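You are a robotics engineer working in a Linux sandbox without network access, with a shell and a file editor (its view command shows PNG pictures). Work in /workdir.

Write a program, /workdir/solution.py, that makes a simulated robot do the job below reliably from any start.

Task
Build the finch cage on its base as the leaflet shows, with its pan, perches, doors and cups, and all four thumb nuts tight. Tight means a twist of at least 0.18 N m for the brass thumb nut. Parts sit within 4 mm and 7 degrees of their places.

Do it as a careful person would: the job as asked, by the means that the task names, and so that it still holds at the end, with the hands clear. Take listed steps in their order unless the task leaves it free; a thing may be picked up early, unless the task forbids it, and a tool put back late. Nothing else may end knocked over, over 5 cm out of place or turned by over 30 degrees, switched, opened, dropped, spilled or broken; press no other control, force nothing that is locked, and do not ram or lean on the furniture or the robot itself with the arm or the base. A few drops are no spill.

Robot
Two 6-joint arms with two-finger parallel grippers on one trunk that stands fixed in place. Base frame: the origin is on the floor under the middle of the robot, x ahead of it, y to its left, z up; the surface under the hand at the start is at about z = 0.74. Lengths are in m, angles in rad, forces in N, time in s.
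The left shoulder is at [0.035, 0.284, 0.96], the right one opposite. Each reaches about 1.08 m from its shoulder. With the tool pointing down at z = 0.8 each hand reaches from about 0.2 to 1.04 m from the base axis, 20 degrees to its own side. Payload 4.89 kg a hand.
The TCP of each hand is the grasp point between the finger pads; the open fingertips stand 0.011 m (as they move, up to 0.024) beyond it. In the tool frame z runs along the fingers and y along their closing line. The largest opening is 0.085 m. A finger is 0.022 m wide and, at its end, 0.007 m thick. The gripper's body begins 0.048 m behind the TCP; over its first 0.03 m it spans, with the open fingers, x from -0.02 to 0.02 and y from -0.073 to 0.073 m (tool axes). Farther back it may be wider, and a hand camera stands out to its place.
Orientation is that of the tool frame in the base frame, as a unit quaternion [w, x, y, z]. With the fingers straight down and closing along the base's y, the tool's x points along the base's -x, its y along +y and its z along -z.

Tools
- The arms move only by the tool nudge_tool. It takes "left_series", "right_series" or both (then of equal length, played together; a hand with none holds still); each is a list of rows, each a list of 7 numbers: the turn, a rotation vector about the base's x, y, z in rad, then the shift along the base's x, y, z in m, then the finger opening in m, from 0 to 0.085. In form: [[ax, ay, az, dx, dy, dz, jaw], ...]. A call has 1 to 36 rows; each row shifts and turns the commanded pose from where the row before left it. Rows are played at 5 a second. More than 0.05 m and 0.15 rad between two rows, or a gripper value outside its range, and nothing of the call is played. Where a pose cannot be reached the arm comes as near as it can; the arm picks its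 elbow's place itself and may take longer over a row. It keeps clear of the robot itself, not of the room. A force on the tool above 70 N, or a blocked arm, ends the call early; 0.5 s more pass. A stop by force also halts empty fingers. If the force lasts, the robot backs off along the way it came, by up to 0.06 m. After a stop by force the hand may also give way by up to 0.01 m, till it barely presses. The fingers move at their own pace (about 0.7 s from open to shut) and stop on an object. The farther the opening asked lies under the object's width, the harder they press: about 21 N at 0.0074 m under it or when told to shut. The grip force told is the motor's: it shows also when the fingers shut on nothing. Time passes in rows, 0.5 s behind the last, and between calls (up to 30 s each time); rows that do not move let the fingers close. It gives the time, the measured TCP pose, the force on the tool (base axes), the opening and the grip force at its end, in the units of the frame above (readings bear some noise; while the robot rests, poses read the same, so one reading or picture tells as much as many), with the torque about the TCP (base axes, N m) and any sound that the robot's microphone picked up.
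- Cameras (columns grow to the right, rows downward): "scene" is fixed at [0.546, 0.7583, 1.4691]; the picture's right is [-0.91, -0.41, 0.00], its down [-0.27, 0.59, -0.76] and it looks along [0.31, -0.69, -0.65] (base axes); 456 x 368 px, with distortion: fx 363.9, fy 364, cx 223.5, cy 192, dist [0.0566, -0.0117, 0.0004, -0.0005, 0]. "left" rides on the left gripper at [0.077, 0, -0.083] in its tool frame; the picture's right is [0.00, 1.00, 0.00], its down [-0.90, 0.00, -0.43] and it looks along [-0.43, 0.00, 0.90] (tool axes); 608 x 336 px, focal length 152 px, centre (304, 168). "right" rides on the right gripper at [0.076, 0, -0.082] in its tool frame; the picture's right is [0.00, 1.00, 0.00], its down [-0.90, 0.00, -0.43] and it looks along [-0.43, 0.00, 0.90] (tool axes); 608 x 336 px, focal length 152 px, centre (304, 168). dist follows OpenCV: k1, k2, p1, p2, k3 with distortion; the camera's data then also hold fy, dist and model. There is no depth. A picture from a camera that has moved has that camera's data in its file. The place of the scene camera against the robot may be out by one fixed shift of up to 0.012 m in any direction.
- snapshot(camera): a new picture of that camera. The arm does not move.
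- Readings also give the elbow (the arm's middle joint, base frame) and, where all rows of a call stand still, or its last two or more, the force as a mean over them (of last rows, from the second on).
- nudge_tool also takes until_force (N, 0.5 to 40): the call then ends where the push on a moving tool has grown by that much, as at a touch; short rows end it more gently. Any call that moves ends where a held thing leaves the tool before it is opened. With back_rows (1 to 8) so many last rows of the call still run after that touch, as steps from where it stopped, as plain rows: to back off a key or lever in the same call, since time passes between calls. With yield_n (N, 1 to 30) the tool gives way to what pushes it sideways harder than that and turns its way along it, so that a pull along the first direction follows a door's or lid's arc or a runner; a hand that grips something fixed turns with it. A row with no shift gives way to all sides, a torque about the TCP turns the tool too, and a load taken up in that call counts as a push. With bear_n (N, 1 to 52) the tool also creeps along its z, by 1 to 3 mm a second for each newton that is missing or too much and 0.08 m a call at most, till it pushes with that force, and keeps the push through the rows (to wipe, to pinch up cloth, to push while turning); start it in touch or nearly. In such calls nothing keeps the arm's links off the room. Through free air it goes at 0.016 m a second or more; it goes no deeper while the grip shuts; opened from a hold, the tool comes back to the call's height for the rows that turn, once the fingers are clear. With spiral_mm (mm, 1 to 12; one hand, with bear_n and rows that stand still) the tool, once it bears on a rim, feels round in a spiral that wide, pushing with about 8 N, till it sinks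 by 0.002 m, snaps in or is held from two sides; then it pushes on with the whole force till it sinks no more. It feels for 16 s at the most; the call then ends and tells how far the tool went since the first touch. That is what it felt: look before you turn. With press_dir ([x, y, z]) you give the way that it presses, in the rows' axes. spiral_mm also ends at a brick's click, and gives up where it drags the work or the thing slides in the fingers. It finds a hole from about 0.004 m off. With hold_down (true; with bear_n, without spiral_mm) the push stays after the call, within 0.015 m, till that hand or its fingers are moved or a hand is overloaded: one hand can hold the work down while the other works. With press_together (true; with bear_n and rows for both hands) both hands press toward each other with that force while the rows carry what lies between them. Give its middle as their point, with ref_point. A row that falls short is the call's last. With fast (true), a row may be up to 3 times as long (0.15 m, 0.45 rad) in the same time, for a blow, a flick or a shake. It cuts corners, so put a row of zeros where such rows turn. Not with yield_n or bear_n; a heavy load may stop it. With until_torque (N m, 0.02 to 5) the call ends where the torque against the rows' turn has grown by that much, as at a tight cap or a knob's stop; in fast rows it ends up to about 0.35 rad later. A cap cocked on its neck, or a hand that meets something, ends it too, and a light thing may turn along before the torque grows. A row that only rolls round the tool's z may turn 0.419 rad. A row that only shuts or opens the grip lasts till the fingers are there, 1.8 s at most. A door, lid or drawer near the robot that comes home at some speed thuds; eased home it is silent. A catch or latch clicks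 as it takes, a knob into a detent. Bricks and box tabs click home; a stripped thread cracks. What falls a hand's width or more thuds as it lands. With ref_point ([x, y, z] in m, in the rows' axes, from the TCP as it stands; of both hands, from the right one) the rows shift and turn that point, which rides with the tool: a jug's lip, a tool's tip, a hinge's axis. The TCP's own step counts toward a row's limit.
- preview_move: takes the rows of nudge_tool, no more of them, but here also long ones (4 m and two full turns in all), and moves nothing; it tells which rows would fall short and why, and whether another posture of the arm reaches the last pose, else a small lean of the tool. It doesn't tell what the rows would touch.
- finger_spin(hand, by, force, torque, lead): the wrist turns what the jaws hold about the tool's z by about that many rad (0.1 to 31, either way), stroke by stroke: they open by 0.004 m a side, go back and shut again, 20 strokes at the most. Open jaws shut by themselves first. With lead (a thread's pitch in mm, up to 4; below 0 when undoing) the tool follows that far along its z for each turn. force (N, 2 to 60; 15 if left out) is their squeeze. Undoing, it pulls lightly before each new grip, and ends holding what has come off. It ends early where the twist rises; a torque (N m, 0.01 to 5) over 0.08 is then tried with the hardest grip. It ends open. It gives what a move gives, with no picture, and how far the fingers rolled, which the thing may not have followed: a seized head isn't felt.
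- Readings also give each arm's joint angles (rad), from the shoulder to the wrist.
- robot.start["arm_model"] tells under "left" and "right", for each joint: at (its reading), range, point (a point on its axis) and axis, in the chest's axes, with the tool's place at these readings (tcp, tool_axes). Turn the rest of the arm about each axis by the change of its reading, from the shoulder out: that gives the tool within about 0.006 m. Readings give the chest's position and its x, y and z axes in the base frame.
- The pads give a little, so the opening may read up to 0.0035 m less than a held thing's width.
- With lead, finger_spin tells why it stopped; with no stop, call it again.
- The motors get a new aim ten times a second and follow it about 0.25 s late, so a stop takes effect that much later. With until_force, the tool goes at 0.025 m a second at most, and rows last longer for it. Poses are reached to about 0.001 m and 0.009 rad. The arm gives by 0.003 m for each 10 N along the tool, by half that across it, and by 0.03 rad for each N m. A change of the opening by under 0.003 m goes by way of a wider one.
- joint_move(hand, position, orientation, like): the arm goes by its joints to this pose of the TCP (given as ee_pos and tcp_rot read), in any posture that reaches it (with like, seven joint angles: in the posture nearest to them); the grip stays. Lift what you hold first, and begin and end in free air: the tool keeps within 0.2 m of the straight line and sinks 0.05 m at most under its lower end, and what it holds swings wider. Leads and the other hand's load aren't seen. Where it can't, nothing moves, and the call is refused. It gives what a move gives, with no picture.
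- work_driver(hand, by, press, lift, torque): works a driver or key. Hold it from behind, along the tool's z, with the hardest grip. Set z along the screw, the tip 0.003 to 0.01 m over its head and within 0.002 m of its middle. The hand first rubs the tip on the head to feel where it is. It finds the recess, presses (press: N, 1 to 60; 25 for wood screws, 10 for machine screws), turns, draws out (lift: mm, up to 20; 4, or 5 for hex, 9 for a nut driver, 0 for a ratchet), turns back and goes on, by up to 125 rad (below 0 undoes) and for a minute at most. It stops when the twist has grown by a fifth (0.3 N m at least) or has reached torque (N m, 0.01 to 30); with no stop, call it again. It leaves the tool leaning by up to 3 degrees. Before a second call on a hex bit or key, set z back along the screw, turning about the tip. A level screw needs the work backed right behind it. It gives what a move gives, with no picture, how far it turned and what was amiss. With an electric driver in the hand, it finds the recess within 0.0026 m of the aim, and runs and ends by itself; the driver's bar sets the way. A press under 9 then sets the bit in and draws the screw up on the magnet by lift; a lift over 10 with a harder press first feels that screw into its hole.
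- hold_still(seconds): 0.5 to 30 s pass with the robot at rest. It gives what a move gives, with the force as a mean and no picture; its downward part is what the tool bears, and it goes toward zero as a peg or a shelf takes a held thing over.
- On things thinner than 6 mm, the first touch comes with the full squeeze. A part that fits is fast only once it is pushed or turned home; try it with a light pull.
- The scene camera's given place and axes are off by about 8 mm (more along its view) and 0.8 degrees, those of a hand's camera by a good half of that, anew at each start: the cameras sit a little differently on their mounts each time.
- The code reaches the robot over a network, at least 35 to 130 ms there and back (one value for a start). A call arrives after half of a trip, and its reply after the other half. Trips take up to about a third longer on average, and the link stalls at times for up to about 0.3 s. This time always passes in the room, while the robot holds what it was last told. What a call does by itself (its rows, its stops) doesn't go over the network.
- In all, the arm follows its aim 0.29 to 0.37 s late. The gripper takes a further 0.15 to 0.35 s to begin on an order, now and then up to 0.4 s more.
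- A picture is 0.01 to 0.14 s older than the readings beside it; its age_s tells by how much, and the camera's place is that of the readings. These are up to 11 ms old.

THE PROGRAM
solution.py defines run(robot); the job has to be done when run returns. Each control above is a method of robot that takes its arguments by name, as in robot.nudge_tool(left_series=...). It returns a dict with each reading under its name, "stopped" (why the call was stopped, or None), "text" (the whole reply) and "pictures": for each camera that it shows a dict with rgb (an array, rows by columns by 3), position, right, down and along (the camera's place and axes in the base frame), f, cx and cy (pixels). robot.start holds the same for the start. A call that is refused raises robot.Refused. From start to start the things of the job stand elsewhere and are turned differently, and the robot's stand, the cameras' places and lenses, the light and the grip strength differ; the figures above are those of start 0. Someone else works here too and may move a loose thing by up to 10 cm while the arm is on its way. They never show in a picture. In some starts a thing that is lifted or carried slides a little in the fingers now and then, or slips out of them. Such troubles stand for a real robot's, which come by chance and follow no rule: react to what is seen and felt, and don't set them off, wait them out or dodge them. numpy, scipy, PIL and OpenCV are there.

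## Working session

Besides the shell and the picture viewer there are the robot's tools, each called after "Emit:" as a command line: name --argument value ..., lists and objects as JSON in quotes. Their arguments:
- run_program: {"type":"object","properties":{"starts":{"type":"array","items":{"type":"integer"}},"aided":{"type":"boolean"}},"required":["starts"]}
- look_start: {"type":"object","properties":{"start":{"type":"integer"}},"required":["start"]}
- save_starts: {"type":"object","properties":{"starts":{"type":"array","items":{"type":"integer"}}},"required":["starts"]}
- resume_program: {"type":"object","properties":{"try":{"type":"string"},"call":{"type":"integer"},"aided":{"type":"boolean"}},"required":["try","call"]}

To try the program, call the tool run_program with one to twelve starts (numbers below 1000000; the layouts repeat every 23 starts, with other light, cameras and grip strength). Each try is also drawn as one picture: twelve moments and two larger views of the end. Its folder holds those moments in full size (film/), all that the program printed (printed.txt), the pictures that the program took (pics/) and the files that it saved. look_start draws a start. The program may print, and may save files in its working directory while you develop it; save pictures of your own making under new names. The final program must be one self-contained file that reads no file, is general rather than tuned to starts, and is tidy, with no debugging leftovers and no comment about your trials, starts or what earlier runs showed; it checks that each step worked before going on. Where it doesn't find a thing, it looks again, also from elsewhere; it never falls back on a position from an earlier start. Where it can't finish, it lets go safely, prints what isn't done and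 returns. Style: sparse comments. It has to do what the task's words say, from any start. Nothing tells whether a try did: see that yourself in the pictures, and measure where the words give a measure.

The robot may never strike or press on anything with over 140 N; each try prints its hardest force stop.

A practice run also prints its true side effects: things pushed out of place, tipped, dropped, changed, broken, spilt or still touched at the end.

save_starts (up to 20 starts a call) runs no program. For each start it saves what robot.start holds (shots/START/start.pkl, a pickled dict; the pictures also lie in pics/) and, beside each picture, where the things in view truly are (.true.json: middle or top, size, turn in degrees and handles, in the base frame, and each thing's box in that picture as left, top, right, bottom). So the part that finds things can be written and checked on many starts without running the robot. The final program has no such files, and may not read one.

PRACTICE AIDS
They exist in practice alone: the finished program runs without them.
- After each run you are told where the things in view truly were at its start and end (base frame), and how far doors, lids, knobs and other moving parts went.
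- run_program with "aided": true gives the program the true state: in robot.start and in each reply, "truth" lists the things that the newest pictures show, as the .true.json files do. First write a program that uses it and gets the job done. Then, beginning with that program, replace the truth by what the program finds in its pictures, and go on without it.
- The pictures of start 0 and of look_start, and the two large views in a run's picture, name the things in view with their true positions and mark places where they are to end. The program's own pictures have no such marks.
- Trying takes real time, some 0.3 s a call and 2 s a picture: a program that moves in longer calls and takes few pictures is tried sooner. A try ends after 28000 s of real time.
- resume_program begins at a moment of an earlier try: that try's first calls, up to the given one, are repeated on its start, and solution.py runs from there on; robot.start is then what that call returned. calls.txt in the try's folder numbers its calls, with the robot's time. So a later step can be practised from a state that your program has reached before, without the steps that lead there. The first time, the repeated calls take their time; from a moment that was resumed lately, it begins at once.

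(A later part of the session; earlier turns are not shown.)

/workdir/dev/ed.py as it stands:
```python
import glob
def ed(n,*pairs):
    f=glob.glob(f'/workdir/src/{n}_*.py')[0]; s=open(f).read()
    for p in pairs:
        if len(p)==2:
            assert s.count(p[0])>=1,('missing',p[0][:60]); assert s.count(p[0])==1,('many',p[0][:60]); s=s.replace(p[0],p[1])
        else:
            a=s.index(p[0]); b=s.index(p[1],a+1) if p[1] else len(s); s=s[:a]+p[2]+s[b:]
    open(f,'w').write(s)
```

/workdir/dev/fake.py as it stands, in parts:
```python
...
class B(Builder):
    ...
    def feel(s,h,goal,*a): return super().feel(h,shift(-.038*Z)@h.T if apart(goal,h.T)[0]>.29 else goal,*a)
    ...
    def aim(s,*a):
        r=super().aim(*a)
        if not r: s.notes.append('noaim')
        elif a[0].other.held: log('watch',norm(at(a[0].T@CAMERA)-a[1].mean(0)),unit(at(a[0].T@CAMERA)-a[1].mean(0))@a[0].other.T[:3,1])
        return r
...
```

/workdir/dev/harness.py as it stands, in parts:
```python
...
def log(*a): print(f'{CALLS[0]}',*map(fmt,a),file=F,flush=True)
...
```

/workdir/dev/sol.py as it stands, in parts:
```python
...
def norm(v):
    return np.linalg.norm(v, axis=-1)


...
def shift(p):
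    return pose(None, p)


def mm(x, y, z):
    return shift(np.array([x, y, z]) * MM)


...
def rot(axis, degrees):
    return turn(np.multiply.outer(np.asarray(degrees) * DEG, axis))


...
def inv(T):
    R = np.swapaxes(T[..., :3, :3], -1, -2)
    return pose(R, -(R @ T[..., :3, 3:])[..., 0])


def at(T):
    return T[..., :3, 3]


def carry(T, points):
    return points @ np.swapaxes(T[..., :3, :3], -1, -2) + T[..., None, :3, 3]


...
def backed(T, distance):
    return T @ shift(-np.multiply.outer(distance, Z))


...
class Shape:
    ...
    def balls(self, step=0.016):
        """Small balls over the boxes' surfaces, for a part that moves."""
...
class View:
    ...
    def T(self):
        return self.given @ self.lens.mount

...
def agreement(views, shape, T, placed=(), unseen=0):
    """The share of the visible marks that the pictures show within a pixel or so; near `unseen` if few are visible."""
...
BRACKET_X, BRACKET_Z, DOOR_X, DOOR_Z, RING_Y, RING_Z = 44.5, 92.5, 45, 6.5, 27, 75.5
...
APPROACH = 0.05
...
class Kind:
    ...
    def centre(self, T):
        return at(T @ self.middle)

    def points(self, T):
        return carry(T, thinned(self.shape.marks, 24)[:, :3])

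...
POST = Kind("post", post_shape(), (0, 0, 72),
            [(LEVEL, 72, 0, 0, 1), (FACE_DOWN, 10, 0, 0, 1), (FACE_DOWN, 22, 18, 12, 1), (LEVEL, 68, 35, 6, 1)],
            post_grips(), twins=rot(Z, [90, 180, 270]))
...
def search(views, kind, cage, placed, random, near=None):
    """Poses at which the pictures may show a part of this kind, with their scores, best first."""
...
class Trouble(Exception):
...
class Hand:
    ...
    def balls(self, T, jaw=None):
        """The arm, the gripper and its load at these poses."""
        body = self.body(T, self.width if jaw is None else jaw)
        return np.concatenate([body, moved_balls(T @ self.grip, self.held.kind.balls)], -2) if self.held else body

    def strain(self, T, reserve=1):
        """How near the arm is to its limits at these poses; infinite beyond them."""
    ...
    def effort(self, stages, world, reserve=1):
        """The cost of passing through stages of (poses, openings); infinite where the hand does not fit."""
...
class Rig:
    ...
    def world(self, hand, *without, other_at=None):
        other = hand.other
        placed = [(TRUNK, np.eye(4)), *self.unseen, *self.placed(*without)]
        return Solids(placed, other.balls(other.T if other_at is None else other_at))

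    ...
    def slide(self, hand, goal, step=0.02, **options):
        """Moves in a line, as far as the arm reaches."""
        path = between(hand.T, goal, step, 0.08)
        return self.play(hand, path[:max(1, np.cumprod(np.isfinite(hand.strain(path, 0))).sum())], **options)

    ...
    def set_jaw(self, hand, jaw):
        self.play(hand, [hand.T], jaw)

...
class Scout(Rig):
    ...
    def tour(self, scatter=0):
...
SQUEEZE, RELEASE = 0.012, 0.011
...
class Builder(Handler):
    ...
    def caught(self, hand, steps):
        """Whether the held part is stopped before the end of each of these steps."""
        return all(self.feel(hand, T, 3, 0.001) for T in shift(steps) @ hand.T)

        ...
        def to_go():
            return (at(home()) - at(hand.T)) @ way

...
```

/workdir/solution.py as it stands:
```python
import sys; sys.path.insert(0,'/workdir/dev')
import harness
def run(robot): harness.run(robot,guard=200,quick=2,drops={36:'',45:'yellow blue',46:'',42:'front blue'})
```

```bash
cd /workdir; cat src/41_grips.py src/42_kinds.py; cat dev/fake.py dev/wstat.py
```

```text
# ---------------------------------------------------------------- ways to hold the parts

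PAD = 11  # half the side of the square at a pad's tip
APPROACH = 0.05
NUT_WIDTH = 0.0256
GRIP = np.dtype([("tool", float, (4, 4)), ("held", float, (4, 4)), ("width", float), ("opening", float),
                 ("cost", float), ("firm", bool), ("flat", bool)])


def pinches(point, down, closing, width, swings, best=0, cost=0, gaps=(7, 3.5), skews=(0,), floor=True, firm=True,
            flat=True):
    """Grips that come along `down`, swung about the closing line. With floor, the pads end at the
    point; without, they are centred on it. A skewed grip straightens the part as it lifts, from
    `tool` to `held`. Only firm grips serve for building; in flat ones the part cannot rock."""
    swing, flip, gap, skew = grid(swings, (0, 180), gaps, skews).T
    reach = PAD * (abs(np.sin(swing * DEG)) + abs(np.cos(swing * DEG))) * floor
    grips = np.zeros(len(swing), GRIP)
    grips["held"] = (shift((point - reach[:, None] * down) * MM) @ rot(closing, swing) @ pose(tool_axes(down, closing))
                     @ rot(Z, flip) @ mm(0, 0, PAD + 3 * (not floor) - fingertip(width * MM) / MM))
    grips["tool"] = about((point - 6 * down) * MM, rot(np.cross(down, closing), skew)) @ grips["held"]
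    grips["width"], grips["opening"], grips["firm"], grips["flat"] = width * MM, (width + 2 * gap) * MM, firm, flat
    grips["cost"] = cost + ((swing - best) / 60) ** 2 + (skew / 22) ** 2 + 0.15 * (gaps[0] - gap)
    return grips


def edge_pinches(width, height):
    grips = []
    for inward, half, length in ((-Z, height / 2, width), (Z, height / 2, width),
                                 (X, width / 2, height), (-X, width / 2, height)):
        for along in (-0.33, 0, 0.33):
            edge = height / 2 * Z - half * inward + along * length * np.cross(inward, Y)
            for depth, skews, cost in ((22, (0,), 0), (13, range(-36, 37, 12), 0.4)):
                grips.append(pinches(edge + depth * inward, inward, Y, 3, np.linspace(-90, 90, 9), gaps=(9,),
                                     cost=cost + abs(along), skews=skews, firm=inward[2] < 0))
    return grips


def pan_grips():
    return [pinches((x, 0, 2.5), -Z, Y, 24, (-15, 0, 15)) for x in (-15, -18)]


def post_grips():
    swings = [0, *range(15, 51, 5), *range(60, 136, 15)]
    return [pinches(z * Z, -Z, Y, 20, swings, best=35, cost=abs(z - 110) / 60, floor=False, firm=z > 80)
            for z in (25, 95, 110, 125, 135)] + [
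        pinches((-8, 0, z), -X, Y, 20, range(-60, 46, 15), best=-45, cost=0.5, firm=z > 80) for z in (25, 95, 125)]


def bracket_grips():
    return [pinches((x, -3, 99), Y, X, 21.3, (-63, -57, -50, -40, -20, 0, 30), best=-50) for x in both(BRACKET_X)]


def front_grips():
    return [pinches((0, 2.7, z), -Y, X, 38.2, (-30, 0, 20, 35, 45, 55, 62), best=40, gaps=(6,)) for z in (36, 42)]


def end_grips():
    return [pinches((0, 12, RING_Z), -Y, X, 40.8, range(-45, 46, 15), cost=1, firm=False, flat=False)]


def door_grips():
    knob = [pinches((0, 4, 44), -Y, closing, width, range(-60, 61, 15), best=35 * closing[0], firm=closing[0])
            for closing, width in ((X, 14), (Z, 17))]
    return knob + [pinches(8 * Y + 30 * Z + k * np.cross(closing, Y), Y, closing, 60, range(-90, 91, 15),
                           cost=abs(k) / 30, firm=False, flat=False) for closing in (X, Z) for k in (-15, 0, 15)]


def perch_grips():
    return [pinches((x, 0, -depth), -Z, Y, 10, range(-40, 41, 10), cost=abs(x) / 60 + (depth < 5), firm=abs(x) < 40)
            for x in (0, 15, 30, 45) for depth in (10, 3.9)]


def roof_grips():
    return [pinches(41.5 * Z, R @ -Z, R @ X, 15.6, range(-60, 61, 12), cost=(1 - R[2, 2]), floor=False, gaps=(8,),
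                    flat=False) for R in rot(Y, range(0, 61, 12))[:, :3, :3]]


def nut_grips():
    width, swings = NUT_WIDTH / MM, (0, 15, 30, 40, 50)
    grips = [pinches(z * Z, -Z, Y, width, swings, cost=0.3 * z) for z in (1.8, 4.5)]
    grips.append(pinches(12.2 * Z, Z, Y, width, swings, firm=False))
    for swing, depth, aside in grid(range(0, 136, 15), (4, 8), (-6, 0, 6)):
        side, _, up = rot(Y, swing)[:3, :3].T
        grips.append(pinches(9 * Z + aside * side - depth * up, -up, Y, width, (0,), gaps=(5,), firm=swing < 100,
                             cost=3.5 - depth / 8 + abs(aside) / 12))
    return grips


def cup_grips():
    return [pinches(z * Z, -Z, Y, width, swings, floor=False, firm=z > 20, cost=z < 20, flat=False)
            for z, width, swings in ((39, 43, range(0, 106, 15)), (6, 28.6, range(90, 181, 15)))]


class Kind:
    """A sort of part. Rests are the ways it can lie: (turn, height of its middle, play in tilt and
    height, share). Twins are the turns that leave it the same, lookalikes those that only keep its
    outline. Racks are the work board's holders for it."""

    def __init__(self, name, shape, middle, rests, grips, twins=(), lookalikes=(), cue=None, racks=()):
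        self.name, self.shape, self.rests, self.cue, self.racks = name, shape, rests, cue, racks
        self.middle = mm(*middle)
        self.balls = shape.balls()
        self.size = norm(self.balls[:, :3] - at(self.middle)).max()
        self.twins, self.lookalikes = (about(at(self.middle), np.array([np.eye(4), *turns]))
                                       for turns in (twins, lookalikes))
        levers = norm(np.cross(np.eye(3)[:, None], self.balls[:, :3] - at(self.middle))).max(1)
        self.play = np.r_[1, 1, 1, np.minimum(0.06 / levers, 3)]  # mm and degrees that move it about a mm
        groups = [OUTLINE] if len(lookalikes) else [OUTLINE, TELLTALE]
        self.outline = thinned(shape.marks[np.isin(shape.marks[:, 15], groups)], 48)
        self.grips, itself = np.concatenate(grips), Solids([(shape.boxes, np.eye(4))])
        for distance in (0, 0.012, 0.025):
            gaps = itself.gaps(gripper_balls(backed(self.grips["tool"], distance), self.grips["opening"]))
            self.grips = self.grips[spare_room(gaps) > 0]

    def centre(self, T):
        return at(T @ self.middle)

    def points(self, T):
        return carry(T, thinned(self.shape.marks, 24)[:, :3])

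    def unlike(self, T, U):
        """How far the part's outline at one pose strays from that at the other."""
        marks = self.shape.marks[self.shape.marks[:, 15] == OUTLINE]
        moved = carry(inv(U) @ T, marks[:, :3])
        nearest = marks[cdist(moved, marks[:, :3]).argmin(1)]
        away = moved - nearest[:, :3]
        return np.maximum(norm(np.cross(away, nearest[:, 3:6])), norm(away) - 0.004).max()

    def wobble(self, T):
        """How free the part's height and tilt are: hardly, if it sits squarely on a flat side."""
        return 0.1 if any(not tilt and norm(R[2, :3] - T[2, :3]) < 0.05 for R, _, tilt, *_ in self.rests) else 1

    def oddness(self, T):
        """How much more evidence it takes to believe in this pose than in the part's usual one."""
        return (self.rests[0][0] is LEVEL) * (min(norm(T[2, :3] - Z), 0.03) + 0.06 * (T[2, 2] < 0.1))

    def resting(self, cage, xy, random, rests):
        """Random poses from these rests with the middle over these points."""
        turns, *numbers = zip(*rests)
        height, tilt, play, share = np.array(numbers, float)
        pick = random.choice(len(share), len(xy), p=share / share.sum())
        a, b, c, d = random.uniform(-1, 1, (4, len(xy)))
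        tipped = rot(Z, 180 * a) @ rot(X, tilt[pick] * b) @ rot(Z, 180 * c) @ np.array(turns)[pick]
        return shift(ground(cage, xy, height[pick] + play[pick] * d)) @ tipped @ inv(self.middle)


def spare_room(gaps, reserve=1):
    """From the gaps of a hand's balls: the room around it, or 0 where it does not fit."""
    pads, rest = gaps[..., :PAD_BALLS].min(-1), gaps[..., PAD_BALLS:].min(-1)
    return np.where((pads > 0.002 * (reserve - 0.9)) & (rest > 0.0005 + 0.0025 * reserve), rest, 0)


LEVEL, FACE_DOWN, FACE_UP = np.eye(4), rot(X, -90), rot(X, 90)
FLIPS = [rot(axis, 180) for axis in (X, Y, Z)]
ALL_ROUND = range(15, 360, 15)
PANEL_RESTS = [(LEVEL, 69, 5, 0, 1), (FACE_DOWN, 16, 16, 10, 2)]
CUP_RESTS = [(LEVEL, 19, 0, 0, 1), (rot(X, 73), 19, 3, 2, 4), (FLIPS[0], 19, 0, 0, 0.5)]
NUT_RESTS = [(LEVEL, 9.1, 0, 0, 1), (FLIPS[0], 4.9, 0, 0, 1), (LEVEL, 11, 95, 5, 1)]

PAN = Kind("pan", pan_shape(), (52, 0, 11), [(LEVEL, 11, 0, 0, 1), (LEVEL, 18, 14, 7, 1)], pan_grips())
POST = Kind("post", post_shape(), (0, 0, 72),
            [(LEVEL, 72, 0, 0, 1), (FACE_DOWN, 10, 0, 0, 1), (FACE_DOWN, 22, 18, 12, 1), (LEVEL, 68, 35, 6, 1)],
            post_grips(), twins=rot(Z, [90, 180, 270]))
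BACK = Kind("back", back_shape(), (0, 0, 69), PANEL_RESTS, bracket_grips() + edge_pinches(188, 138),
            lookalikes=FLIPS, cue="mesh", racks=[mm(169.5, 333, 0) @ rot(Z, -90) @ rot(X, 2)])
FRONT = Kind("front", front_shape(), (0, 0, 69), PANEL_RESTS, front_grips() + bracket_grips() + edge_pinches(188, 138),
             lookalikes=FLIPS, cue="mesh", racks=[mm(95, 333, 0) @ rot(Z, 90) @ rot(X, -2)])
END = Kind("end", end_shape(), (0, 0, 69),
           [(FACE_DOWN, 40, 44, 12, 6), (rot(X, -58), 38, 2, 3, 1), (rot(X, -50), 45, 2, 3, 1),
            (FACE_UP, 10, 12, 9, 1), (LEVEL, 69, 8, 1, 1)],
           end_grips() + edge_pinches(118, 138), lookalikes=FLIPS, cue="mesh",
           racks=[mm(-131, 365 * s, 0) @ rot(Z, 90 - 90 * s) for s in both(1)])
DOOR = Kind("door", door_shape(), (0, 0, 30),
            [(FACE_DOWN, 21, 1, 1, 2), (rot(X, -60), 16, 2, 1, 2), (FACE_DOWN, 18, 50, 8, 5),
             (FACE_UP, 2, 1, 1, 1), (LEVEL, 30, 5, 1, 1)], door_grips(),
            lookalikes=[a @ b for a in (LEVEL, FLIPS[2]) for b in rot(Y, [0, 90, 180, 270])][1:], cue="red")
PERCH = Kind("perch", perch_shape(), (0, 0, 0), [(LEVEL, 5, 0, 0, 1), (LEVEL, 15, 20, 9, 1)], perch_grips(),
             twins=[a @ b for a in (LEVEL, FLIPS[2]) for b in rot(X, [0, *ALL_ROUND])][1:],
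             racks=[mm(x, -265, 17) @ rot(Z, 90) for x in (-156, -91)])
ROOF = Kind("roof", roof_shape(), (0, 0, 7), [(LEVEL, 7, 0, 0, 2), (LEVEL, 18, 12, 10, 1)], roof_grips(),
            twins=FLIPS[2:], cue="mesh")
NUT = Kind("thumb nut", nut_shape(), (0, 0, 9.1), NUT_RESTS, nut_grips(), rot(Z, ALL_ROUND), FLIPS[:1], "yellow")
SEED_CUP = Kind("yellow cup", cup_shape(), (0, 0, 19), CUP_RESTS, cup_grips(), rot(Z, ALL_ROUND), cue="yellow")
WATER_CUP = Kind("blue cup", cup_shape(), (0, 0, 19), CUP_RESTS, cup_grips(), rot(Z, ALL_ROUND), cue="blue")
KIT = {PAN: 1, POST: 4, FRONT: 1, BACK: 1, PERCH: 2, ROOF: 1, DOOR: 2, END: 2, SEED_CUP: 1, WATER_CUP: 1, NUT: 4}


class Part:
    def __init__(self, kind):
        self.kind, self.T, self.built = kind, None, False
        self.fell_from = None
        self.misses = []  # tool poses at which taking it failed


class Seat:
    """A part's place in the cage's frame. The part waits at `hover` before the mouth, goes in along `way`
    over `run` mm and is surely caught after `catch` mm. The mouth is felt for in steps of `slop` mm, sooner
    along y than along x by the factor `bias`. A nut still stands proud by its `thread` when it is in."""

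    def __init__(self, name, kind, T, run, slop=1, catch=10, way=-Z, hover=(0, 0, 22), bias=1, host=None, thread=0):
        self.name, self.kind, self.T, self.way, self.host = name, kind, T, way, host
        self.run, self.slop, self.catch = run * MM, slop * MM, catch * MM
        self.hover = np.array(hover) * MM - self.run * way
        spots = sorted(grid(range(-2, 3), range(-2, 3)), key=lambda spot: norm(spot * (bias, 1)))
        self.probes = self.slop * np.array(spots[:3] + spots[:1] + spots[3:13])
        self.thread = self.proud = thread * MM
        self.part, self.done = None, False

    def vacate(self):
        part, self.part, self.proud = self.part, None, self.thread
        part.built, part.fell_from = False, part.kind.centre(part.T)


def leaflet():
    """The steps in their order, each a list of seats that may be filled in any order."""
    def pair(name, kind, place, *entry, **more):
        return [Seat(name.format(side), kind, place(s), *entry, **more) for side, s in SIDES.items()]

    rows, wall = (("rear", ROD_X), ("front", -ROD_X)), POST_TOP - RAIL
    front = Seat("front", FRONT, mm(-ROD_X, 0, RAIL) @ rot(Z, 90), wall, 1.2, hover=(0, 0, 30), bias=0.7)
    return [
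        [Seat("pan", PAN, mm(-83, 0, PAN_FLOOR + 1.3), 125, 1.5, 14, way=unit(X - 0.022 * Z), hover=(-12, 0, 15))],
        *[pair(row + " {} post", POST, lambda s: mm(x, s * ROD_Y, RECESS), ROD_TOP - RECESS, 1.5, 16) for row, x in rows],
        [Seat("back", BACK, mm(ROD_X, 0, RAIL) @ rot(Z, -90), wall, 1.2, hover=(-8, 0, 30), bias=0.7)],
        [front],
        pair("{} end", END, lambda s: mm(0, s * ROD_Y, RAIL) @ rot(Z, 90 - 90 * s), wall, 1.2,
             hover=(0, 0, 30), bias=1.4),
        pair("{} perch", PERCH, lambda s: mm(0, s * BRACKET_X, RAIL + BRACKET_Z + 5), 46, 1.5, 12),
        pair("{} door", DOOR, lambda s: front.T @ mm(s * DOOR_X, 4.2, DOOR_Z), 57, 1.1, 13,
             hover=(-55, 0, 15), bias=1.8, host=front),
        [Seat("roof", ROOF, mm(0, 0, POST_TOP), ROD_TOP - POST_TOP, 1.2)],
        *[pair(row + " {} thumb nut", NUT, lambda s: mm(x, s * ROD_Y, ROOF_TOP), 3, thread=6.2) for row, x in rows],
        *[[Seat(kind.name, kind, mm(0, s * (ROD_Y + RING_Y), 89), 21, 2.5, hover=(0, 22 * s, 10))]
          for kind, s in ((SEED_CUP, 1), (WATER_CUP, -1))]]
# kinematic test of the planner: python3 fake.py layout.. 
from off import *
import harness,traceback
from harness import log
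import sol
class Fake:
    Refused=RuntimeError
    def __init__(s):
        s.start=dict(pickle.load(open('/workdir/shots/0/start.pkl','rb'))); s.t=0; s.state=dict(s.start); s.b=None; s.turned=0; s.want=None
    def nudge_tool(s,**kw):
        for h in SIDES:
            if h+'_series' in kw:
                w,x,y,z=s.state[h+'_tcp_rot']; T=pose(Rotation.from_quat([x,y,z,w]).as_matrix(),s.state[h+'_ee_pos']); stop=None
                for r in kw[h+'_series']:
                    k=3 if kw.get('fast') else 1
                    assert norm(r[:3])<=.15*k and norm(r[3:6])<=.05*k,r
                    s.t+=.2
                    if 'until_torque' in kw:
                        s.turned+=norm(r[:3])
                        if s.turned>6.1*2*np.pi: stop='torque grew'; break
                    T=pose((turn(r[:3])@T)[:3,:3],at(T)+r[3:6])
                hand=[x for x in s.b.hands if x.name==h][0]
                q=Rotation.from_matrix(T[:3,:3]).as_quat(); s.state[h+'_tcp_rot']=[q[3],*q[:3]]; s.state[h+'_ee_pos']=at(T)
                W=[w for w in WIDTHS if abs(max(0,w-SQUEEZE)-r[6])<1e-6]
                s.state[h+'_width']=r[6] if not W else hand.hold['width'] if hand.held else s.want if s.want in W and len(kw[h+'_series'])==1 else r[6]
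        s.t+=.7
        return dict(s.state,stopped=stop,time_s=s.t)
WIDTHS=sorted({float(w) for k in KIT for w in k.grips['width']})
class B(Builder):
    def snap(s,h): return type('V',(),dict(T=h.T@CAMERA))
    def locate(s,p):
        if p.T is None:
            if p.fell_from is None: raise Trouble('unknown')
            p.T=s.lastT; p.fell_from=None
        v=s.look(p.kind.points(p.T),2)
        if len(v)<2: s.notes.append('fewviews '+p.kind.name)
        return v
    def confirm(s,*a): pass
    def measure(s,*a): pass
    def follow_base(s,*a): pass
    def refit(s,*a): return 1
    def in_place(s,*a): return True
    def take_measure(s,*a): pass
    def start_thread(s,h,seat,home): s.slide(h,home()); return True
    def tighten(s,seat): return True
    def feel(s,h,goal,*a): return super().feel(h,shift(-.038*Z)@h.T if apart(goal,h.T)[0]>.29 else goal,*a)
    def let_go(s,h): s.lastT=h.T@h.grip; super().let_go(h)
    def close_on(s,h,p,T,g): s.fake.want=float(g['width']); s.fake.turned=0; super().close_on(h,p,T,g)
    def hand_over(s,g,seats): s.notes.append('HO:'+g.held.kind.name); return super().hand_over(g,seats)
    def aim(s,*a):
        r=super().aim(*a)
        if not r: s.notes.append('noaim')
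        elif a[0].other.held: log('watch',norm(at(a[0].T@CAMERA)-a[1].mean(0)),unit(at(a[0].T@CAMERA)-a[1].mean(0))@a[0].other.T[:3,1])
        return r
    def add(s,seats):
        try: super().add(seats)
        except Trouble as t:
            if os.environ.get('DBG'): raise KeyError(s)
            s.notes.append(f'[{seats[0].name}: {t}]'); raise
def make(n):
    f=Fake(); b=B(harness.Spy(f)); f.b=b; b.fake=f; b.notes=[]; b.unseen=[]
    b.cage,Ts=pickle.load(open(f'/workdir/dev/layouts/{n}.pkl','rb'))
    for p,T in zip(b.parts,Ts): p.T=T
    return b
def skip(b,seats):
    for h in b.hands: h.held=None
    for s in seats:
        if not s.part: s.part=[p for p in b.parts if p.kind is s.kind and not p.built][0]
        s.part.T=b.target(s); s.part.built=s.done=True
sol.print=lambda *a:None
harness.QUIET=True
if __name__=='__main__':
  only=[a for a in sys.argv[1:] if not a.isdigit()]
  for n in [a for a in sys.argv[1:] if a.isdigit()]:
    harness.F=open(f'/tmp/fake{n}.log','w'); b=make(n); t=time.time(); allseats=b.seats
    for g in list(b.steps):
        b.seats=g; b.steps=[g]; kind=g[0].kind
        if not only or any(o in kind.name for o in only):
            try: b.build()
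            except Trouble: b.notes.append('FAILED '+kind.name)
        skip(b,b.seats)
    print(n,f'cpu{time.time()-t:.0f} sim{b.fake.t:.0f}',*[k+(f'x{c}' if (c:=len(list(g)))>1 else '') for k,g in itertools.groupby(b.notes)],flush=True)
import glob,collections,numpy as np
G=collections.defaultdict(list)
for f in glob.glob('/tmp/fake*.log'):
    k=None
    for l in open(f):
        w=l.split()
        if w[1]=='put': k=l.split('put ')[1].split(' tool')[0].rsplit(' ',1)[0].split()[-1]
        if w[1]=='meet': k='meet'
        if w[1]=='watch': G[k].append((float(w[2]),abs(float(w[3]))))
for k,v in G.items(): print(k,len(v),'dist',np.percentile(v,[10,50,90],axis=0)[:,0],'along',np.percentile(v,[10,30,50,90],axis=0)[:,1].round(2))
```

```bash
cd /workdir/dev; cat doors.py; python3 doors.py 023 024 | cut -c1-220 | head -90
```

```text
import re,glob,sys,numpy as np,collections
R=[]
for f in sorted(sum([glob.glob(f'/workdir/runs/{p}*/log.txt') for p in sys.argv[1:]],[])):
    try: TR={int(l.split()[0]):l for l in open(f.replace('log','truth'))}
    except: continue
    door=False
    for l in open(f):
        w=l.split()
        if len(w)<3: continue
        if w[1]=='==': door='door' in l
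        if door and w[1]=='probe':
            T=eval(TR[int(w[0])].split(' ',1)[1]); fr=[t for t in T if 'front' in t[0]]; D=[t for t in T if 'door' in t[0] and t[1][2]>.85]
            if not fr or not D: continue
            d=(np.array(D[0][1])-fr[0][1])*1e3; est=eval(re.match(r'\[.*?\]',w[4])[0]); E=eval(w[4].split('E')[1])
            R.append((f[14:26],int(w[0]),int(w[2]),float(w[3]),round(d[0]),round(d[1]-45*np.sign(d[1])),round(d[2]),D[0][3],D[0][2]-fr[0][2],E,int(np.sign(d[1]))))
G=collections.defaultdict(list)
for r in R: G[r[4],r[5]].append('IN' if r[3]>13 else str(r[6]))
for k in sorted(G): print(k,' '.join(G[k]))
print('first probes'); 
for r in R:
    if r[2]==0: print(r)
(-19, -3) 22
(-18, -4) 22
(-18, 0) 22
(-17, -4) 22
(-17, -3) 18 22
(-17, -2) 18
(-17, 1) IN
(-16, -2) 28 18 22 18
(-16, -1) 18 17 17 30 17 18 IN
(-16, 0) 19 19 18 IN IN 17 23 27 IN IN IN
(-16, 1) 18 19
(-15, -2) 18
(-15, -1) 19 19 19 17 IN 26 26 19 IN
(-15, 0) IN 19 19 19 19 19 19
(-15, 1) 19 IN 17 IN 19
(-14, -3) 19
(-14, -2) 19
(-14, -1) 19 19
(-14, 2) 19
first probes
('023_start25/', 528, 0, 16.36, -15, 0, 9, 1, 1.0, [0, 0, -2], 1)
('023_start25/', 561, 0, 3.18, -16, 0, 19, 3, 0.0, [-1, 0, 2], -1)
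('023_start34/', 332, 0, 17.01, -16, 0, 7, 0, 0.0, [0, 0, -1], 1)
('023_start34/', 364, 0, 16.91, -15, 1, 8, 1, -1.0, [0, 0, -1], -1)
('024_start36/', 326, 0, 4.34, -15, 0, 19, 1, -2.0, [-1, 0, 1], 1)
('024_start36/', 395, 0, 16.16, -16, 0, 9, 0, 0.0, [1, 0, -1], -1)
('024_start42/', 599, 0, 7.21, -16, 0, 17, 0, 0.0, [1, 0, 0], 1)
('024_start42/', 637, 0, -2.6, -16, -2, 28, 4, 0.0, [-1, 0, -2], -1)
('024_start42/', 743, 0, 7.55, -16, -1, 17, 0, 0.0, [1, 0, 0], -1)
('024_start45/', 316, 0, 4.65, -15, 0, 19, 1, 0.0, [-1, 1, -1], 1)
('024_start45/', 367, 0, 6.27, -15, 0, 19, 2, 0.0, [1, 0, -1], -1)
('024_start46/', 307, 0, 7.23, -16, -1, 18, 4, 1.0, [0, 0, -1], 1)
('024_start46/', 342, 0, 16.14, -15, -1, 8, 0, 0.0, [-1, 0, 0], -1)
```

```bash
cd /workdir; cat dev/harness.py dev/build.py; sed -n '/^def credit/,/^def search/p' src/45_find.py
```

```text
# development wrapper: logging, checkpoints, resume
import build,sol,pickle,glob,time,os,traceback
from sol import *
cv2.setNumThreads(1)
F=None; NOW=[0.0]; CALLS=[0]; QUIET=False
def fmt(a):
    if isinstance(a,(float,np.floating)): return f'{a:.2f}'
    if isinstance(a,np.ndarray): return fmt(float(a)) if a.ndim==0 else '['+' '.join(f'{v:.1f}' for v in a.ravel())+']'
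    return str(a)
def log(*a): print(f'{CALLS[0]}',*map(fmt,a),file=F,flush=True)
def log_move(s,h,path,rep,opt):
    if QUIET: return
    C=s.cage if s.cage is not None else np.eye(4)
    extra=[l[:160] for l in rep.get('text','').split('\n') if l and not l.startswith(('hardest','left_','right_','chest','time_s','left joints','right joints','stopped'))]
    st=rep['stopped']; st='' if not st else 'F!' if 'force on the tool changed' in st else 'T!' if 'torque grew' in st else 'STOP '+st[15:100]
    log('  mv',f"{NOW[0]:.0f}s",h.name[0],len(path)-1,''.join(k[0]+k[-5:][0]+str(v) for k,v in opt.items() if k!='yield_n'),at(inv(C)@h.T)*1e3,'e',(at(h.T)-at(path[-1]))*1e3,apart(h.T,path[-1])[1]/DEG,'F',h.force,f'w{h.width*1e3:.1f}',st,*['NOTE '+e for e in extra])
    if h.held and TRUTH:
        D=[t for t in TRUTH if h.held.kind.name.split()[0] in t['name'].split() and t.get('centre')]; m=boxmid(h.held.kind,h.T@h.grip)
        if D:
            c=carry(inv(h.T),np.array([min(D,key=lambda t:norm(m-t['centre']))['centre']]))[0]*1e3; k=(id(h.held),h.name)
            if INH.get('k')==k and 2.2<norm(c-INH['c'])<40: log('MOVED in hand',c-INH['c'],'down is',-h.T[2,:3]); INH['c']=c
            if INH.get('k')!=k and norm(carry(h.T,c[None]*MM)[0]-m)<.02 and len(path)>3: INH.update(k=k,c=c)
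    if h.held and not INH.get('f') : INH['f']=1; log('gripforce',rep[h.name+'_gripper_force'])
TRUTH=[]; INH={}
def boxmid(kind,T):
    B=kind.shape.boxes; return carry(T,((B[:,:3]-B[:,3:6]).min(0)+(B[:,:3]+B[:,3:6]).max(0))[None]/2)[0]
def err(kind,T):
    D=[boxmid(kind,T)-t['centre'] for t in TRUTH if kind.name.split()[0] in t['name'].split() and t.get('centre')]
    return 'E'+str((min(D,key=norm)*1e3).round().astype(int).tolist()) if D else ''
def show_slip(pivot,T,U):
    D=inv(pivot)@U@inv(T)@pivot; return fmt(np.r_[at(D)*1e3,rotvec(D)/DEG])
def log_measure(s,h,views):
    if not QUIET: pickle.dump(dict(call=CALLS[0],hand=h.name,T=h.T,width=h.width,views=[(v.call,v.balls) for v in views],state=state(s),truth=list(TRUTH)),open('meas.pkl','ab'))
_snap=Rig.snap
def snap(s,h):
    v=_snap(s,h); v.call=CALLS[0]; return v
Rig.snap=snap
def show(s,kind,score,T): return '-' if T is None else f"{score:.2f}{(kind.centre(inv(s.cage)@T)*1e3).round().astype(int).tolist()}t{np.arccos(min(1,T[2,2]))/DEG:.0f}{err(kind,T)}".replace(' ','')
def show_grip(s,g,T): return f"at{fmt(at(g['held'])*1e3)} z{fmt(g['held'][:3,2])} skew{apart(g['tool'],g['held'])[1]/DEG:.0f} open{g['opening']*1e3:.0f} world z{fmt((T@g['tool'])[:3,2])} x{fmt((T@g['tool'])[:3,0])}"
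class Enough(BaseException): pass
UNTIL=[None]; LIMIT=[1e9]; DONE=[-1]; GUARD=[130]
def state(b):
    P=b.parts; ix=lambda p: None if p is None else P.index(p)
    return dict(calls=CALLS[0],cage=b.cage,parts=[{k:v for k,v in vars(p).items() if k!='kind'} for p in P],seats=[(ix(s.part),s.done,s.proud) for s in b.seats],
        hands=[(h.jaw,h.lens.mount,h.lens.board,ix(h.held),h.grip,h.hold,h.anchor) for h in b.hands])
def restore(b,d):
    P=b.parts; b.cage=d['cage']; b.unseen=[]; CALLS[0]=d['calls']
    for p,v in zip(P,d['parts']): vars(p).update(v)
    for s,(i,done,proud) in zip(b.seats,d['seats']): s.part=None if i is None else P[i]; s.done=done; s.proud=proud
    for h,v in zip(b.hands,d['hands']): h.jaw,h.lens.mount,h.lens.board,i,h.grip,h.hold,h.anchor=v; h.held=None if i is None else P[i]
CK={}
def key(b): return (round(NOW[0],1),*np.r_[at(b.hands[0].T),at(b.hands[1].T)].round(3))
def checkpoint(b,seats):
    log('==',seats[0].name,f'{NOW[0]:.0f}s cpu{time.process_time():.0f}',time.strftime('%H:%M'))
    if not QUIET:
        CK[CALLS[0]]=(key(b),state(b)); pickle.dump(CK,open('ck.pkl','wb'))
    if sum(s.done for s in b.seats)>DONE[0] and not QUIET: DONE[0]=sum(s.done for s in b.seats); LIMIT[0]=CALLS[0]+GUARD[0]+90*(seats[0].kind is NUT)
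    if UNTIL[0] and UNTIL[0] in seats[0].name: raise Enough
for n in ('log','log_measure','show_slip','log_move','show','show_grip','checkpoint'): setattr(sol,n,globals()[n])
class Spy:
    def __init__(s,r): s.r=r; s.start=dict(r.start); s.Refused=r.Refused
    def __getattr__(s,n):
        def call(**kw):
            CALLS[0]+=1; rep=getattr(s.r,n)(**kw); NOW[0]=rep.get('time_s',NOW[0])
            if CALLS[0]>LIMIT[0]: log('GUARD'); raise Enough
            if rep.get('truth'): TRUTH[:]=rep['truth']; print(CALLS[0],[(t['name'],t.get('centre'),t.get('yaw'),t.get('tilt')) for t in rep['truth']],file=open('truth.txt','a'))
            return rep
        return call
def shorten(b,quick):
    tighten=b.tighten
    def short(seat):
        play=b.play
        if quick==1 and sum(s.done for s in b.seats if s.thread)==3: return tighten(seat)
        n=[0]
        def p(*a,**k):
            r=play(*a,**k)
            if k.get('fast') and k.get('until_torque'): n[0]+=1; return n[0]>1
            return r
        b.play=p; b.twist_tight=lambda *a: True
        try: tighten(seat)
        finally: b.play=play; del b.twist_tight
        seat.proud=.0052; seat.part.T=b.target(seat); return True
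    b.tighten=short
def butter(b,names):
    # practice only: opens the fingers during a carry, to exercise the recovery
    names=list(names); play=b.play; r=np.random.default_rng(len(os.getcwd())+int(os.getcwd().split('start')[-1]))
    def p(h,path,jaws=None,**k):
        n=[n for n in names if h.held and n in h.held.kind.name and not h.other.held and not k and jaws is not None and len(path)>6]
        if not n or getattr(h.held,'dropped',0): return play(h,path,jaws,**k)
        names.remove(n[0]); h.held.dropped=1; i=int(r.uniform(.15,.6)*len(path)); j=h.jaw; LIMIT[0]+=80
        log('DROP',n[0],i,len(path)); play(h,path[:i+2],[j]*i+[h.width+.012]*2)
        return play(h,[h.T],j)
    b.play=p
def onward(b):
    for step in list(b.steps):
        b.steps=[step]
        try: b.build()
        except (Trouble,Enough) as t:
            log('GIVEUP',t); LIMIT[0]=CALLS[0]+GUARD[0]
            if step[0].kind in (POST,BACK,FRONT,ROOF) or UNTIL[0] and UNTIL[0] in step[0].name: raise
            b.withdraw()
def run(robot,until=None,resume=None,then=None,guard=130,quick=False,drops=None):
    global F
    F=open('log.txt','w'); UNTIL[0]=until; GUARD[0]=guard; robot=Spy(robot)
    if resume and 'left_ee_pos' not in robot.start: robot.start=robot.hold_still(seconds=0.5); extra=1
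    else: extra=0
    b=Builder(robot)
    if quick: shorten(b,quick)
    if drops: butter(b,drops[int(os.getcwd().split('start')[-1])].split()); then=then or onward
    try:
        try:
            if resume: restore(b,pickle.load(open(f'/workdir/runs/{resume[0]}/ck.pkl','rb'))[resume[1]][1]); CALLS[0]+=extra
            else: b.survey()
            if then: then(b)
            else: b.build()
        except Trouble as t: log('GIVEUP',t)
        b.withdraw()
    except Enough: pass
    except Exception: log('CRASH',traceback.format_exc())
    import resource
    log('END',f'{NOW[0]:.0f}s cpu{time.process_time():.0f} mem{resource.getrusage(0).ru_maxrss//1024}','missing',[s.name for s in b.seats if not s.done][:2])
import glob,sys,os,re
os.environ.setdefault('OMP_NUM_THREADS','1');os.environ.setdefault('OPENBLAS_NUM_THREADS','1')
src=''.join(open(f).read() for f in sorted(glob.glob('/workdir/src/[0-9]*.py')))
if src!=open('/workdir/dev/sol.py').read():
    open(f'/workdir/dev/sol.{os.getpid()}','w').write(src); os.replace(f'/workdir/dev/sol.{os.getpid()}','/workdir/dev/sol.py')
if __name__=='__main__' and 'final' in sys.argv:
    open('/workdir/solution.py','w').write(''.join(l for l in src.splitlines(True) if not l.rstrip().endswith('#D')))
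if __name__=='__main__' and 'dev' in sys.argv:
    open('/workdir/solution.py','w').write("import sys; sys.path.insert(0,'/workdir/dev')\nimport harness\ndef run(robot): harness.run(robot,"+' '.join(sys.argv[2:])+")\n")
def credit(views, kind, T, placed):
    """How far the pictures bear out a part at this pose, from 0 to 1."""
    outline = agreement(views, kind.shape.only(OUTLINE), T, placed)
    rest = [agreement(views, kind.shape.only(g), T, placed, 0.6 * outline) for g in np.unique(kind.shape.marks[:, 15])[1:]]
    colour = max([hue([view], kind, T) for view in views], default=0)
    return np.mean([outline, outline, *rest]) * min(1, colour / 0.4)


def true_to_type(views, kind, T, placed):
    """Of the poses with the same outline, the one whose telltale features the pictures show."""
    if len(kind.lookalikes) == 1:
        return T
    telltale, solids = kind.shape.only(TELLTALE), Solids(placed)

    def merit(U):
        sunk_or_afloat = max(abs(solids.gaps(moved_balls(U, kind.balls), 0.005).min()) - 0.002, 0)
        colour = np.mean([hue([view], kind, U) for view in views])
        return agreement(views, telltale, U, placed) + colour - 30 * sunk_or_afloat

    return max(T @ kind.lookalikes, key=merit)


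def fit(views, kind, T, placed, slack, pivot, rough):
    """Fits a known or roughly known pose. Gives how well it agrees with the pictures, and the pose."""
    if rough:
        T = refine(views, kind.shape.only(OUTLINE), T, slack, (rough, 3, 2), placed, pivot)
    T = refine(views, kind.shape, T, slack, (2, 1.5), placed, pivot)
    return credit(views, kind, T, placed), T


def rival_fits(views, kind, T, placed, slack, pivot, random):
    """Fits from T and from the likeliest of the poses that lie several slacks away from it."""
    poses = pivot @ twist(random.normal(size=(3000, 6)) * 3 * slack * MM_DEG) @ inv(pivot) @ T
    starts = [T]
    for U in poses[np.argsort(-likeness(views, kind.outline, poses, 4))[:100]]:
        if len(starts) < 9 and all(kind.unlike(U, start) > 0.003 for start in starts):
            starts.append(U)
    return [fit(views, kind, start, placed, slack, pivot, 5) for start in starts]


def settle(views, kind, T, placed, slack):
    """The fit for a part that lies within about slack mm of T."""
    free = slack * kind.play
    free[2:5] *= kind.wobble(T)
    return fit(views, kind, T, placed, free, shift(kind.centre(T)), 2 * slack if slack > 1.5 else 0)


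def close_in(views, kind, poses, random, tilted):
    def judge(poses, cell):
        return likeness(views, kind.outline, poses, cell) + 0.5 * hue(views, kind, poses)

    cells = (8, 4, 4, 2, 2) if kind.size > 0.08 else (4, 4, 2, 2) if kind.size > 0.03 else (2, 2)
    jitter = 0.7 * cells[0] * kind.play
    jitter[2:5] *= tilted
    return climb(judge, poses, kind.middle, jitter, random, cells, 48 if tilted else 24)


def weigh(views, kind, T, placed, slack=1.6):
    T = true_to_type(views, kind, settle(views, kind, T, placed, slack)[1], placed)
    return settle(views, kind, T, placed, 1)


def blanked(placed, kind):
    """The placed things, with whatever could pass for this kind of part struck out of the pictures."""
    def blank(boxes):
        yellow = kind.cue == "yellow" and any(boxes is k.shape.boxes for k in KIT if k.cue == "yellow")
        mesh = (boxes[:, 6] == MESH) & (kind.cue == "mesh")
        return np.c_[boxes[:, :6], np.where(mesh | yellow, BLANKING, boxes[:, 6])]

    return [(blank(boxes), T) for boxes, T in placed]


def search(views, kind, cage, placed, random, near=None):
```

```bash
cd /workdir/dev; python3 - <<'E'
from ed import ed
ed(42,("mm(s * DOOR_X, 4.2, DOOR_Z)","mm(s * DOOR_X, 5.2, DOOR_Z)"),
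 ("        self.fell_from = None\n        self.misses","        self.fell_from, self.doubted = None, False\n        self.misses"))
ed(50,("""                part.T, part.fell_from = None, part.kind.centre(each.T @ each.grip)
""","""                part.T, part.fell_from = None, part.kind.centre(each.T @ each.grip)
                self.set_jaw(each, each.width + RELEASE)
"""))
ed(60,("""        kind, last, fell_from = part.kind, part.T, part.fell_from
        part.fell_from = None
""","""        kind, last = part.kind, part.T
"""),
("""        if fell_from is not None:
            local = carry(inv(self.cage), fell_from[None])""","""        if part.fell_from is not None:
            local = carry(inv(self.cage), part.fell_from[None])"""),
("""        part.T = None
        found = search(self.tour(0.02)""","""        part.T = part.fell_from = None
        found = search(self.tour(0.02)"""),
("""        if visible and agreement([view], shape, part.T, placed) < 0.5 * before:
            part.misses.append(backed(hand.T, -APPROACH))
            raise Trouble(f"the {part.kind.name} is no longer where it was")""",
"""        if visible and not part.doubted and agreement([view], shape, part.T, placed) < 0.5 * before:
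            part.doubted = True
            raise Trouble(f"the {part.kind.name} may have been moved")"""),
("""        self.aim(hand.other, points, points.mean(0) + hand.T[:3, [0, 2]].T, np.array([hand.T, *poses]))""",
"""        shunned = points.mean(0) + (hand.T @ rot(Y, range(0, 180, 45)))[:, :3, 0]
        self.aim(hand.other, points, shunned, np.array([hand.T, *poses]))"""))
ed(70,("""        lifts = shift(np.arange(0.04, 0.19, 0.02)[:, None] * Z) @ hand.T
        room = self.world(hand).gaps(hand.balls(lifts), 0.012).min(1)
        self.slide(hand, lifts[np.where(np.isfinite(hand.strain(lifts)), room, -1).argmax()], 0.008)
        return hand
""","""        self.lift(hand)
        return hand

    def lift(self, hand):
        \"\"\"Raises the held part till it is free, but not into anything above it.\"\"\"
        lifts = shift(np.arange(0.04, 0.19, 0.005)[:, None] * Z) @ hand.T
        gaps = self.world(hand).gaps(hand.balls(lifts), 0.012)
        passable = np.isfinite(hand.strain(lifts)) & (gaps > np.minimum(np.maximum.accumulate(gaps) - 0.005, 0.001)).all(1)
        log("lift", np.cumprod(passable).sum(), gaps.min(1)[::2] * 1e3)  #D
        self.slide(hand, lifts[np.where(np.cumprod(passable), gaps.min(1), -1).argmax()], 0.008)
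"""),
("""        for hand in self.hands:
            cost = hand.effort(stages, self.world(hand, part, other_at=hand.other.rest), reserve) + grips["cost"][:, None]
""","""        toll = grips["cost"][:, None] + 20 * (part.kind is POST) * norm((at(T) - part.kind.centre(part.T))[..., :2])
        for hand in self.hands:
            cost = hand.effort(stages, self.world(hand, part, other_at=hand.other.rest), reserve) + toll
"""))
ed(80,("""            self.feel(hand, shift((seat.catch + 0.007) * way) @ mouth, 2.5, 0.0013)""",
"""            self.feel(hand, shift((seat.catch + 0.007) * way) @ mouth, 4 if seat.kind is POST else 2.5, 0.0013)"""),
("""            may_be_beside = seat.kind is POST and k > 1
            if seat.run - to_go() > seat.catch and (not may_be_beside or self.caught(hand, 0.005 * np.r_[across, -across])):
""","""            if seat.run - to_go() > seat.catch:
"""))
E
cat tchk.py; rm -f /tmp/fake*.log; (python3 fake.py 19 8 1 3 &  python3 fake.py 15 9 10 0; wait); python3 wstat.py
```

```text
from off import *
import harness,re
class R0:
    start=pickle.load(open('/workdir/shots/0/start.pkl','rb')); Refused=RuntimeError
harness.QUIET=True; harness.F=open('/dev/null','w')
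def checks(run):
    c=calls(run); ck=pickle.load(open(f'/workdir/runs/{run}/ck.pkl','rb'))
    for l in open(f'/workdir/runs/{run}/log.txt'):
        m=re.match(r'(\d+) check ([a-z ]+) \d',l)
        if not m: continue
        n=int(m[1]); later=[k for k in ck if k>=n]
        b=Builder(R0); harness.restore(b,ck[min(later) if later else max(ck)][1]); seat=[s for s in b.seats if s.name==m[2]][0]
        if seat.part is None: seat.part=[p for p in b.parts if p.kind is seat.kind and not p.built][0]
        V=[load(c[k],{h.name:h.lens for h in b.hands},.04) for k in sorted(k for k in c if k<=n)[-2:]]
        if V[0].hand!=V[1].hand:
            for v,w in (V,V[::-1]):
                B=np.vstack([v.balls,gripper_balls(w.tool,.04),arm_balls(SIDES[w.hand],w.tool)]); v.balls=B[carry(inv(v.given),B[:,:3])[:,2]>0]
        yield n,b,seat,V,l.split('E')[-1].strip()
if __name__=='__main__':
  for run in sys.argv[1:]:
    for n,b,seat,V,E in checks(run):
        kind,T=seat.kind,b.target(seat); P=b.placed(seat.part); piv=shift(kind.centre(T))
        s,U=fit(V,kind,T,P,kind.play,piv,3); R=[r for r in rival_fits(V,kind,T,P,2*kind.play*[1,1,1,.5,.5,.5],piv,b.random) if norm(kind.centre(r[1])-kind.centre(T))>.004]
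        r,W=max(R,key=lambda r:r[0]) if R else (0,T)
        if r>s-.03 or s<.45: print(run[-2:],n,seat.name,'%.2f'%s,((kind.centre(U)-kind.centre(T))*1e3).round(1),'rival %.2f'%r,((kind.centre(W)-kind.centre(T))*1e3).round(1),'E',E,flush=True)
15 cpu19 sim780 HO:doorx2
19 cpu21 sim855 HO:endx2 HO:doorx2
8 cpu16 sim776 HO:doorx2
9 cpu21 sim830 HO:doorx2
1 cpu18 sim840 HO:end HO:doorx2
10 cpu17 sim775 HO:door
3 cpu14 sim794 HO:doorx2
0 cpu14 sim756 HO:door [front right thumb nut: unknown]x8 FAILED thumb nut
pan 8 dist [0.24  0.245 0.25 ] along [0.86 0.86 0.86 0.87]
post 32 dist [0.16  0.19  0.245] along [0.74 0.83 0.84 0.94]
back 8 dist [0.22 0.22 0.27] along [0.68 0.74 0.78 0.83]
front 8 dist [0.17 0.17 0.17] along [0.88 0.88 0.88 0.88]
end 16 dist [0.16 0.17 0.27] along [0.83 0.84 0.84 0.95]
perch 16 dist [0.13 0.16 0.25] along [0.69 0.8  0.85 0.98]
door 16 dist [0.19 0.19 0.19] along [0.77 0.77 0.86 0.87]
meet 17 dist [0.12  0.12  0.172] along [0.72 0.77 0.83 0.89]
roof 8 dist [0.22  0.27  0.288] along [0.55 0.55 0.57 0.73]
cup 16 dist [0.25 0.25 0.25] along [0.55 0.55 0.78 0.97]
```

```bash
cd /workdir/dev; python3 - <<'E'
import glob,re
for f in sorted(glob.glob('/tmp/fake*.log')):
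    k=None
    for l in open(f):
        w=l.split()
        if w[1]=='pick': k=' '.join(w[2:4])
        if w[1]=='lift':
            g=[float(x) for x in l.split('[')[1].split(']')[0].split()]
            n=int(w[2]); first=g.index(max(g))*2
            if n<=first or f.endswith('19.log'): print(f[9:-4],k,n,' '.join('%.0f'%x for x in g))
E
```

```text
19 pan right 30 12 12 12 12 12 12 12 12 12 12 12 12 12 12 12
19 post left 30 12 12 12 12 12 12 12 12 12 12 12 12 12 12 12
19 post right 30 12 12 12 12 12 12 12 12 12 12 12 12 12 12 12
19 post left 30 12 12 12 12 12 12 12 12 12 12 12 12 12 12 12
19 post right 30 12 12 12 12 12 12 12 12 12 12 12 12 12 12 12
19 back left 30 12 12 12 12 12 12 12 12 12 12 12 12 12 12 12
19 front left 30 12 12 12 12 12 12 12 12 12 12 12 12 12 12 12
19 end left 30 12 12 12 12 12 12 12 12 12 12 12 12 12 12 12
19 end right 30 12 12 12 12 12 12 12 12 12 12 12 12 12 12 12
19 perch right 30 12 12 12 12 12 12 12 12 12 12 12 12 12 12 12
19 perch right 30 12 12 12 12 12 12 12 12 12 12 12 12 12 12 12
19 door left 30 12 12 12 12 12 12 12 12 12 12 12 12 12 12 12
19 door left 30 12 12 12 12 12 12 12 12 12 12 12 12 12 12 12
19 roof right 30 12 12 12 12 12 12 12 12 12 12 12 12 12 12 12
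19 thumb nut 30 12 12 12 12 12 12 12 12 12 12 12 12 12 12 12
19 thumb nut 30 12 12 12 12 12 12 12 12 12 12 12 12 12 12 12
19 thumb nut 30 12 12 12 12 12 12 12 12 12 12 12 12 12 12 12
19 thumb nut 30 12 12 12 12 12 12 12 12 12 12 12 12 12 12 12
19 yellow cup 30 12 12 12 12 12 12 12 12 12 12 12 12 12 12 12
19 blue cup 5 12 10 4 -3 1 -2 -2 -1 9 12 12 12 12 12 12
```

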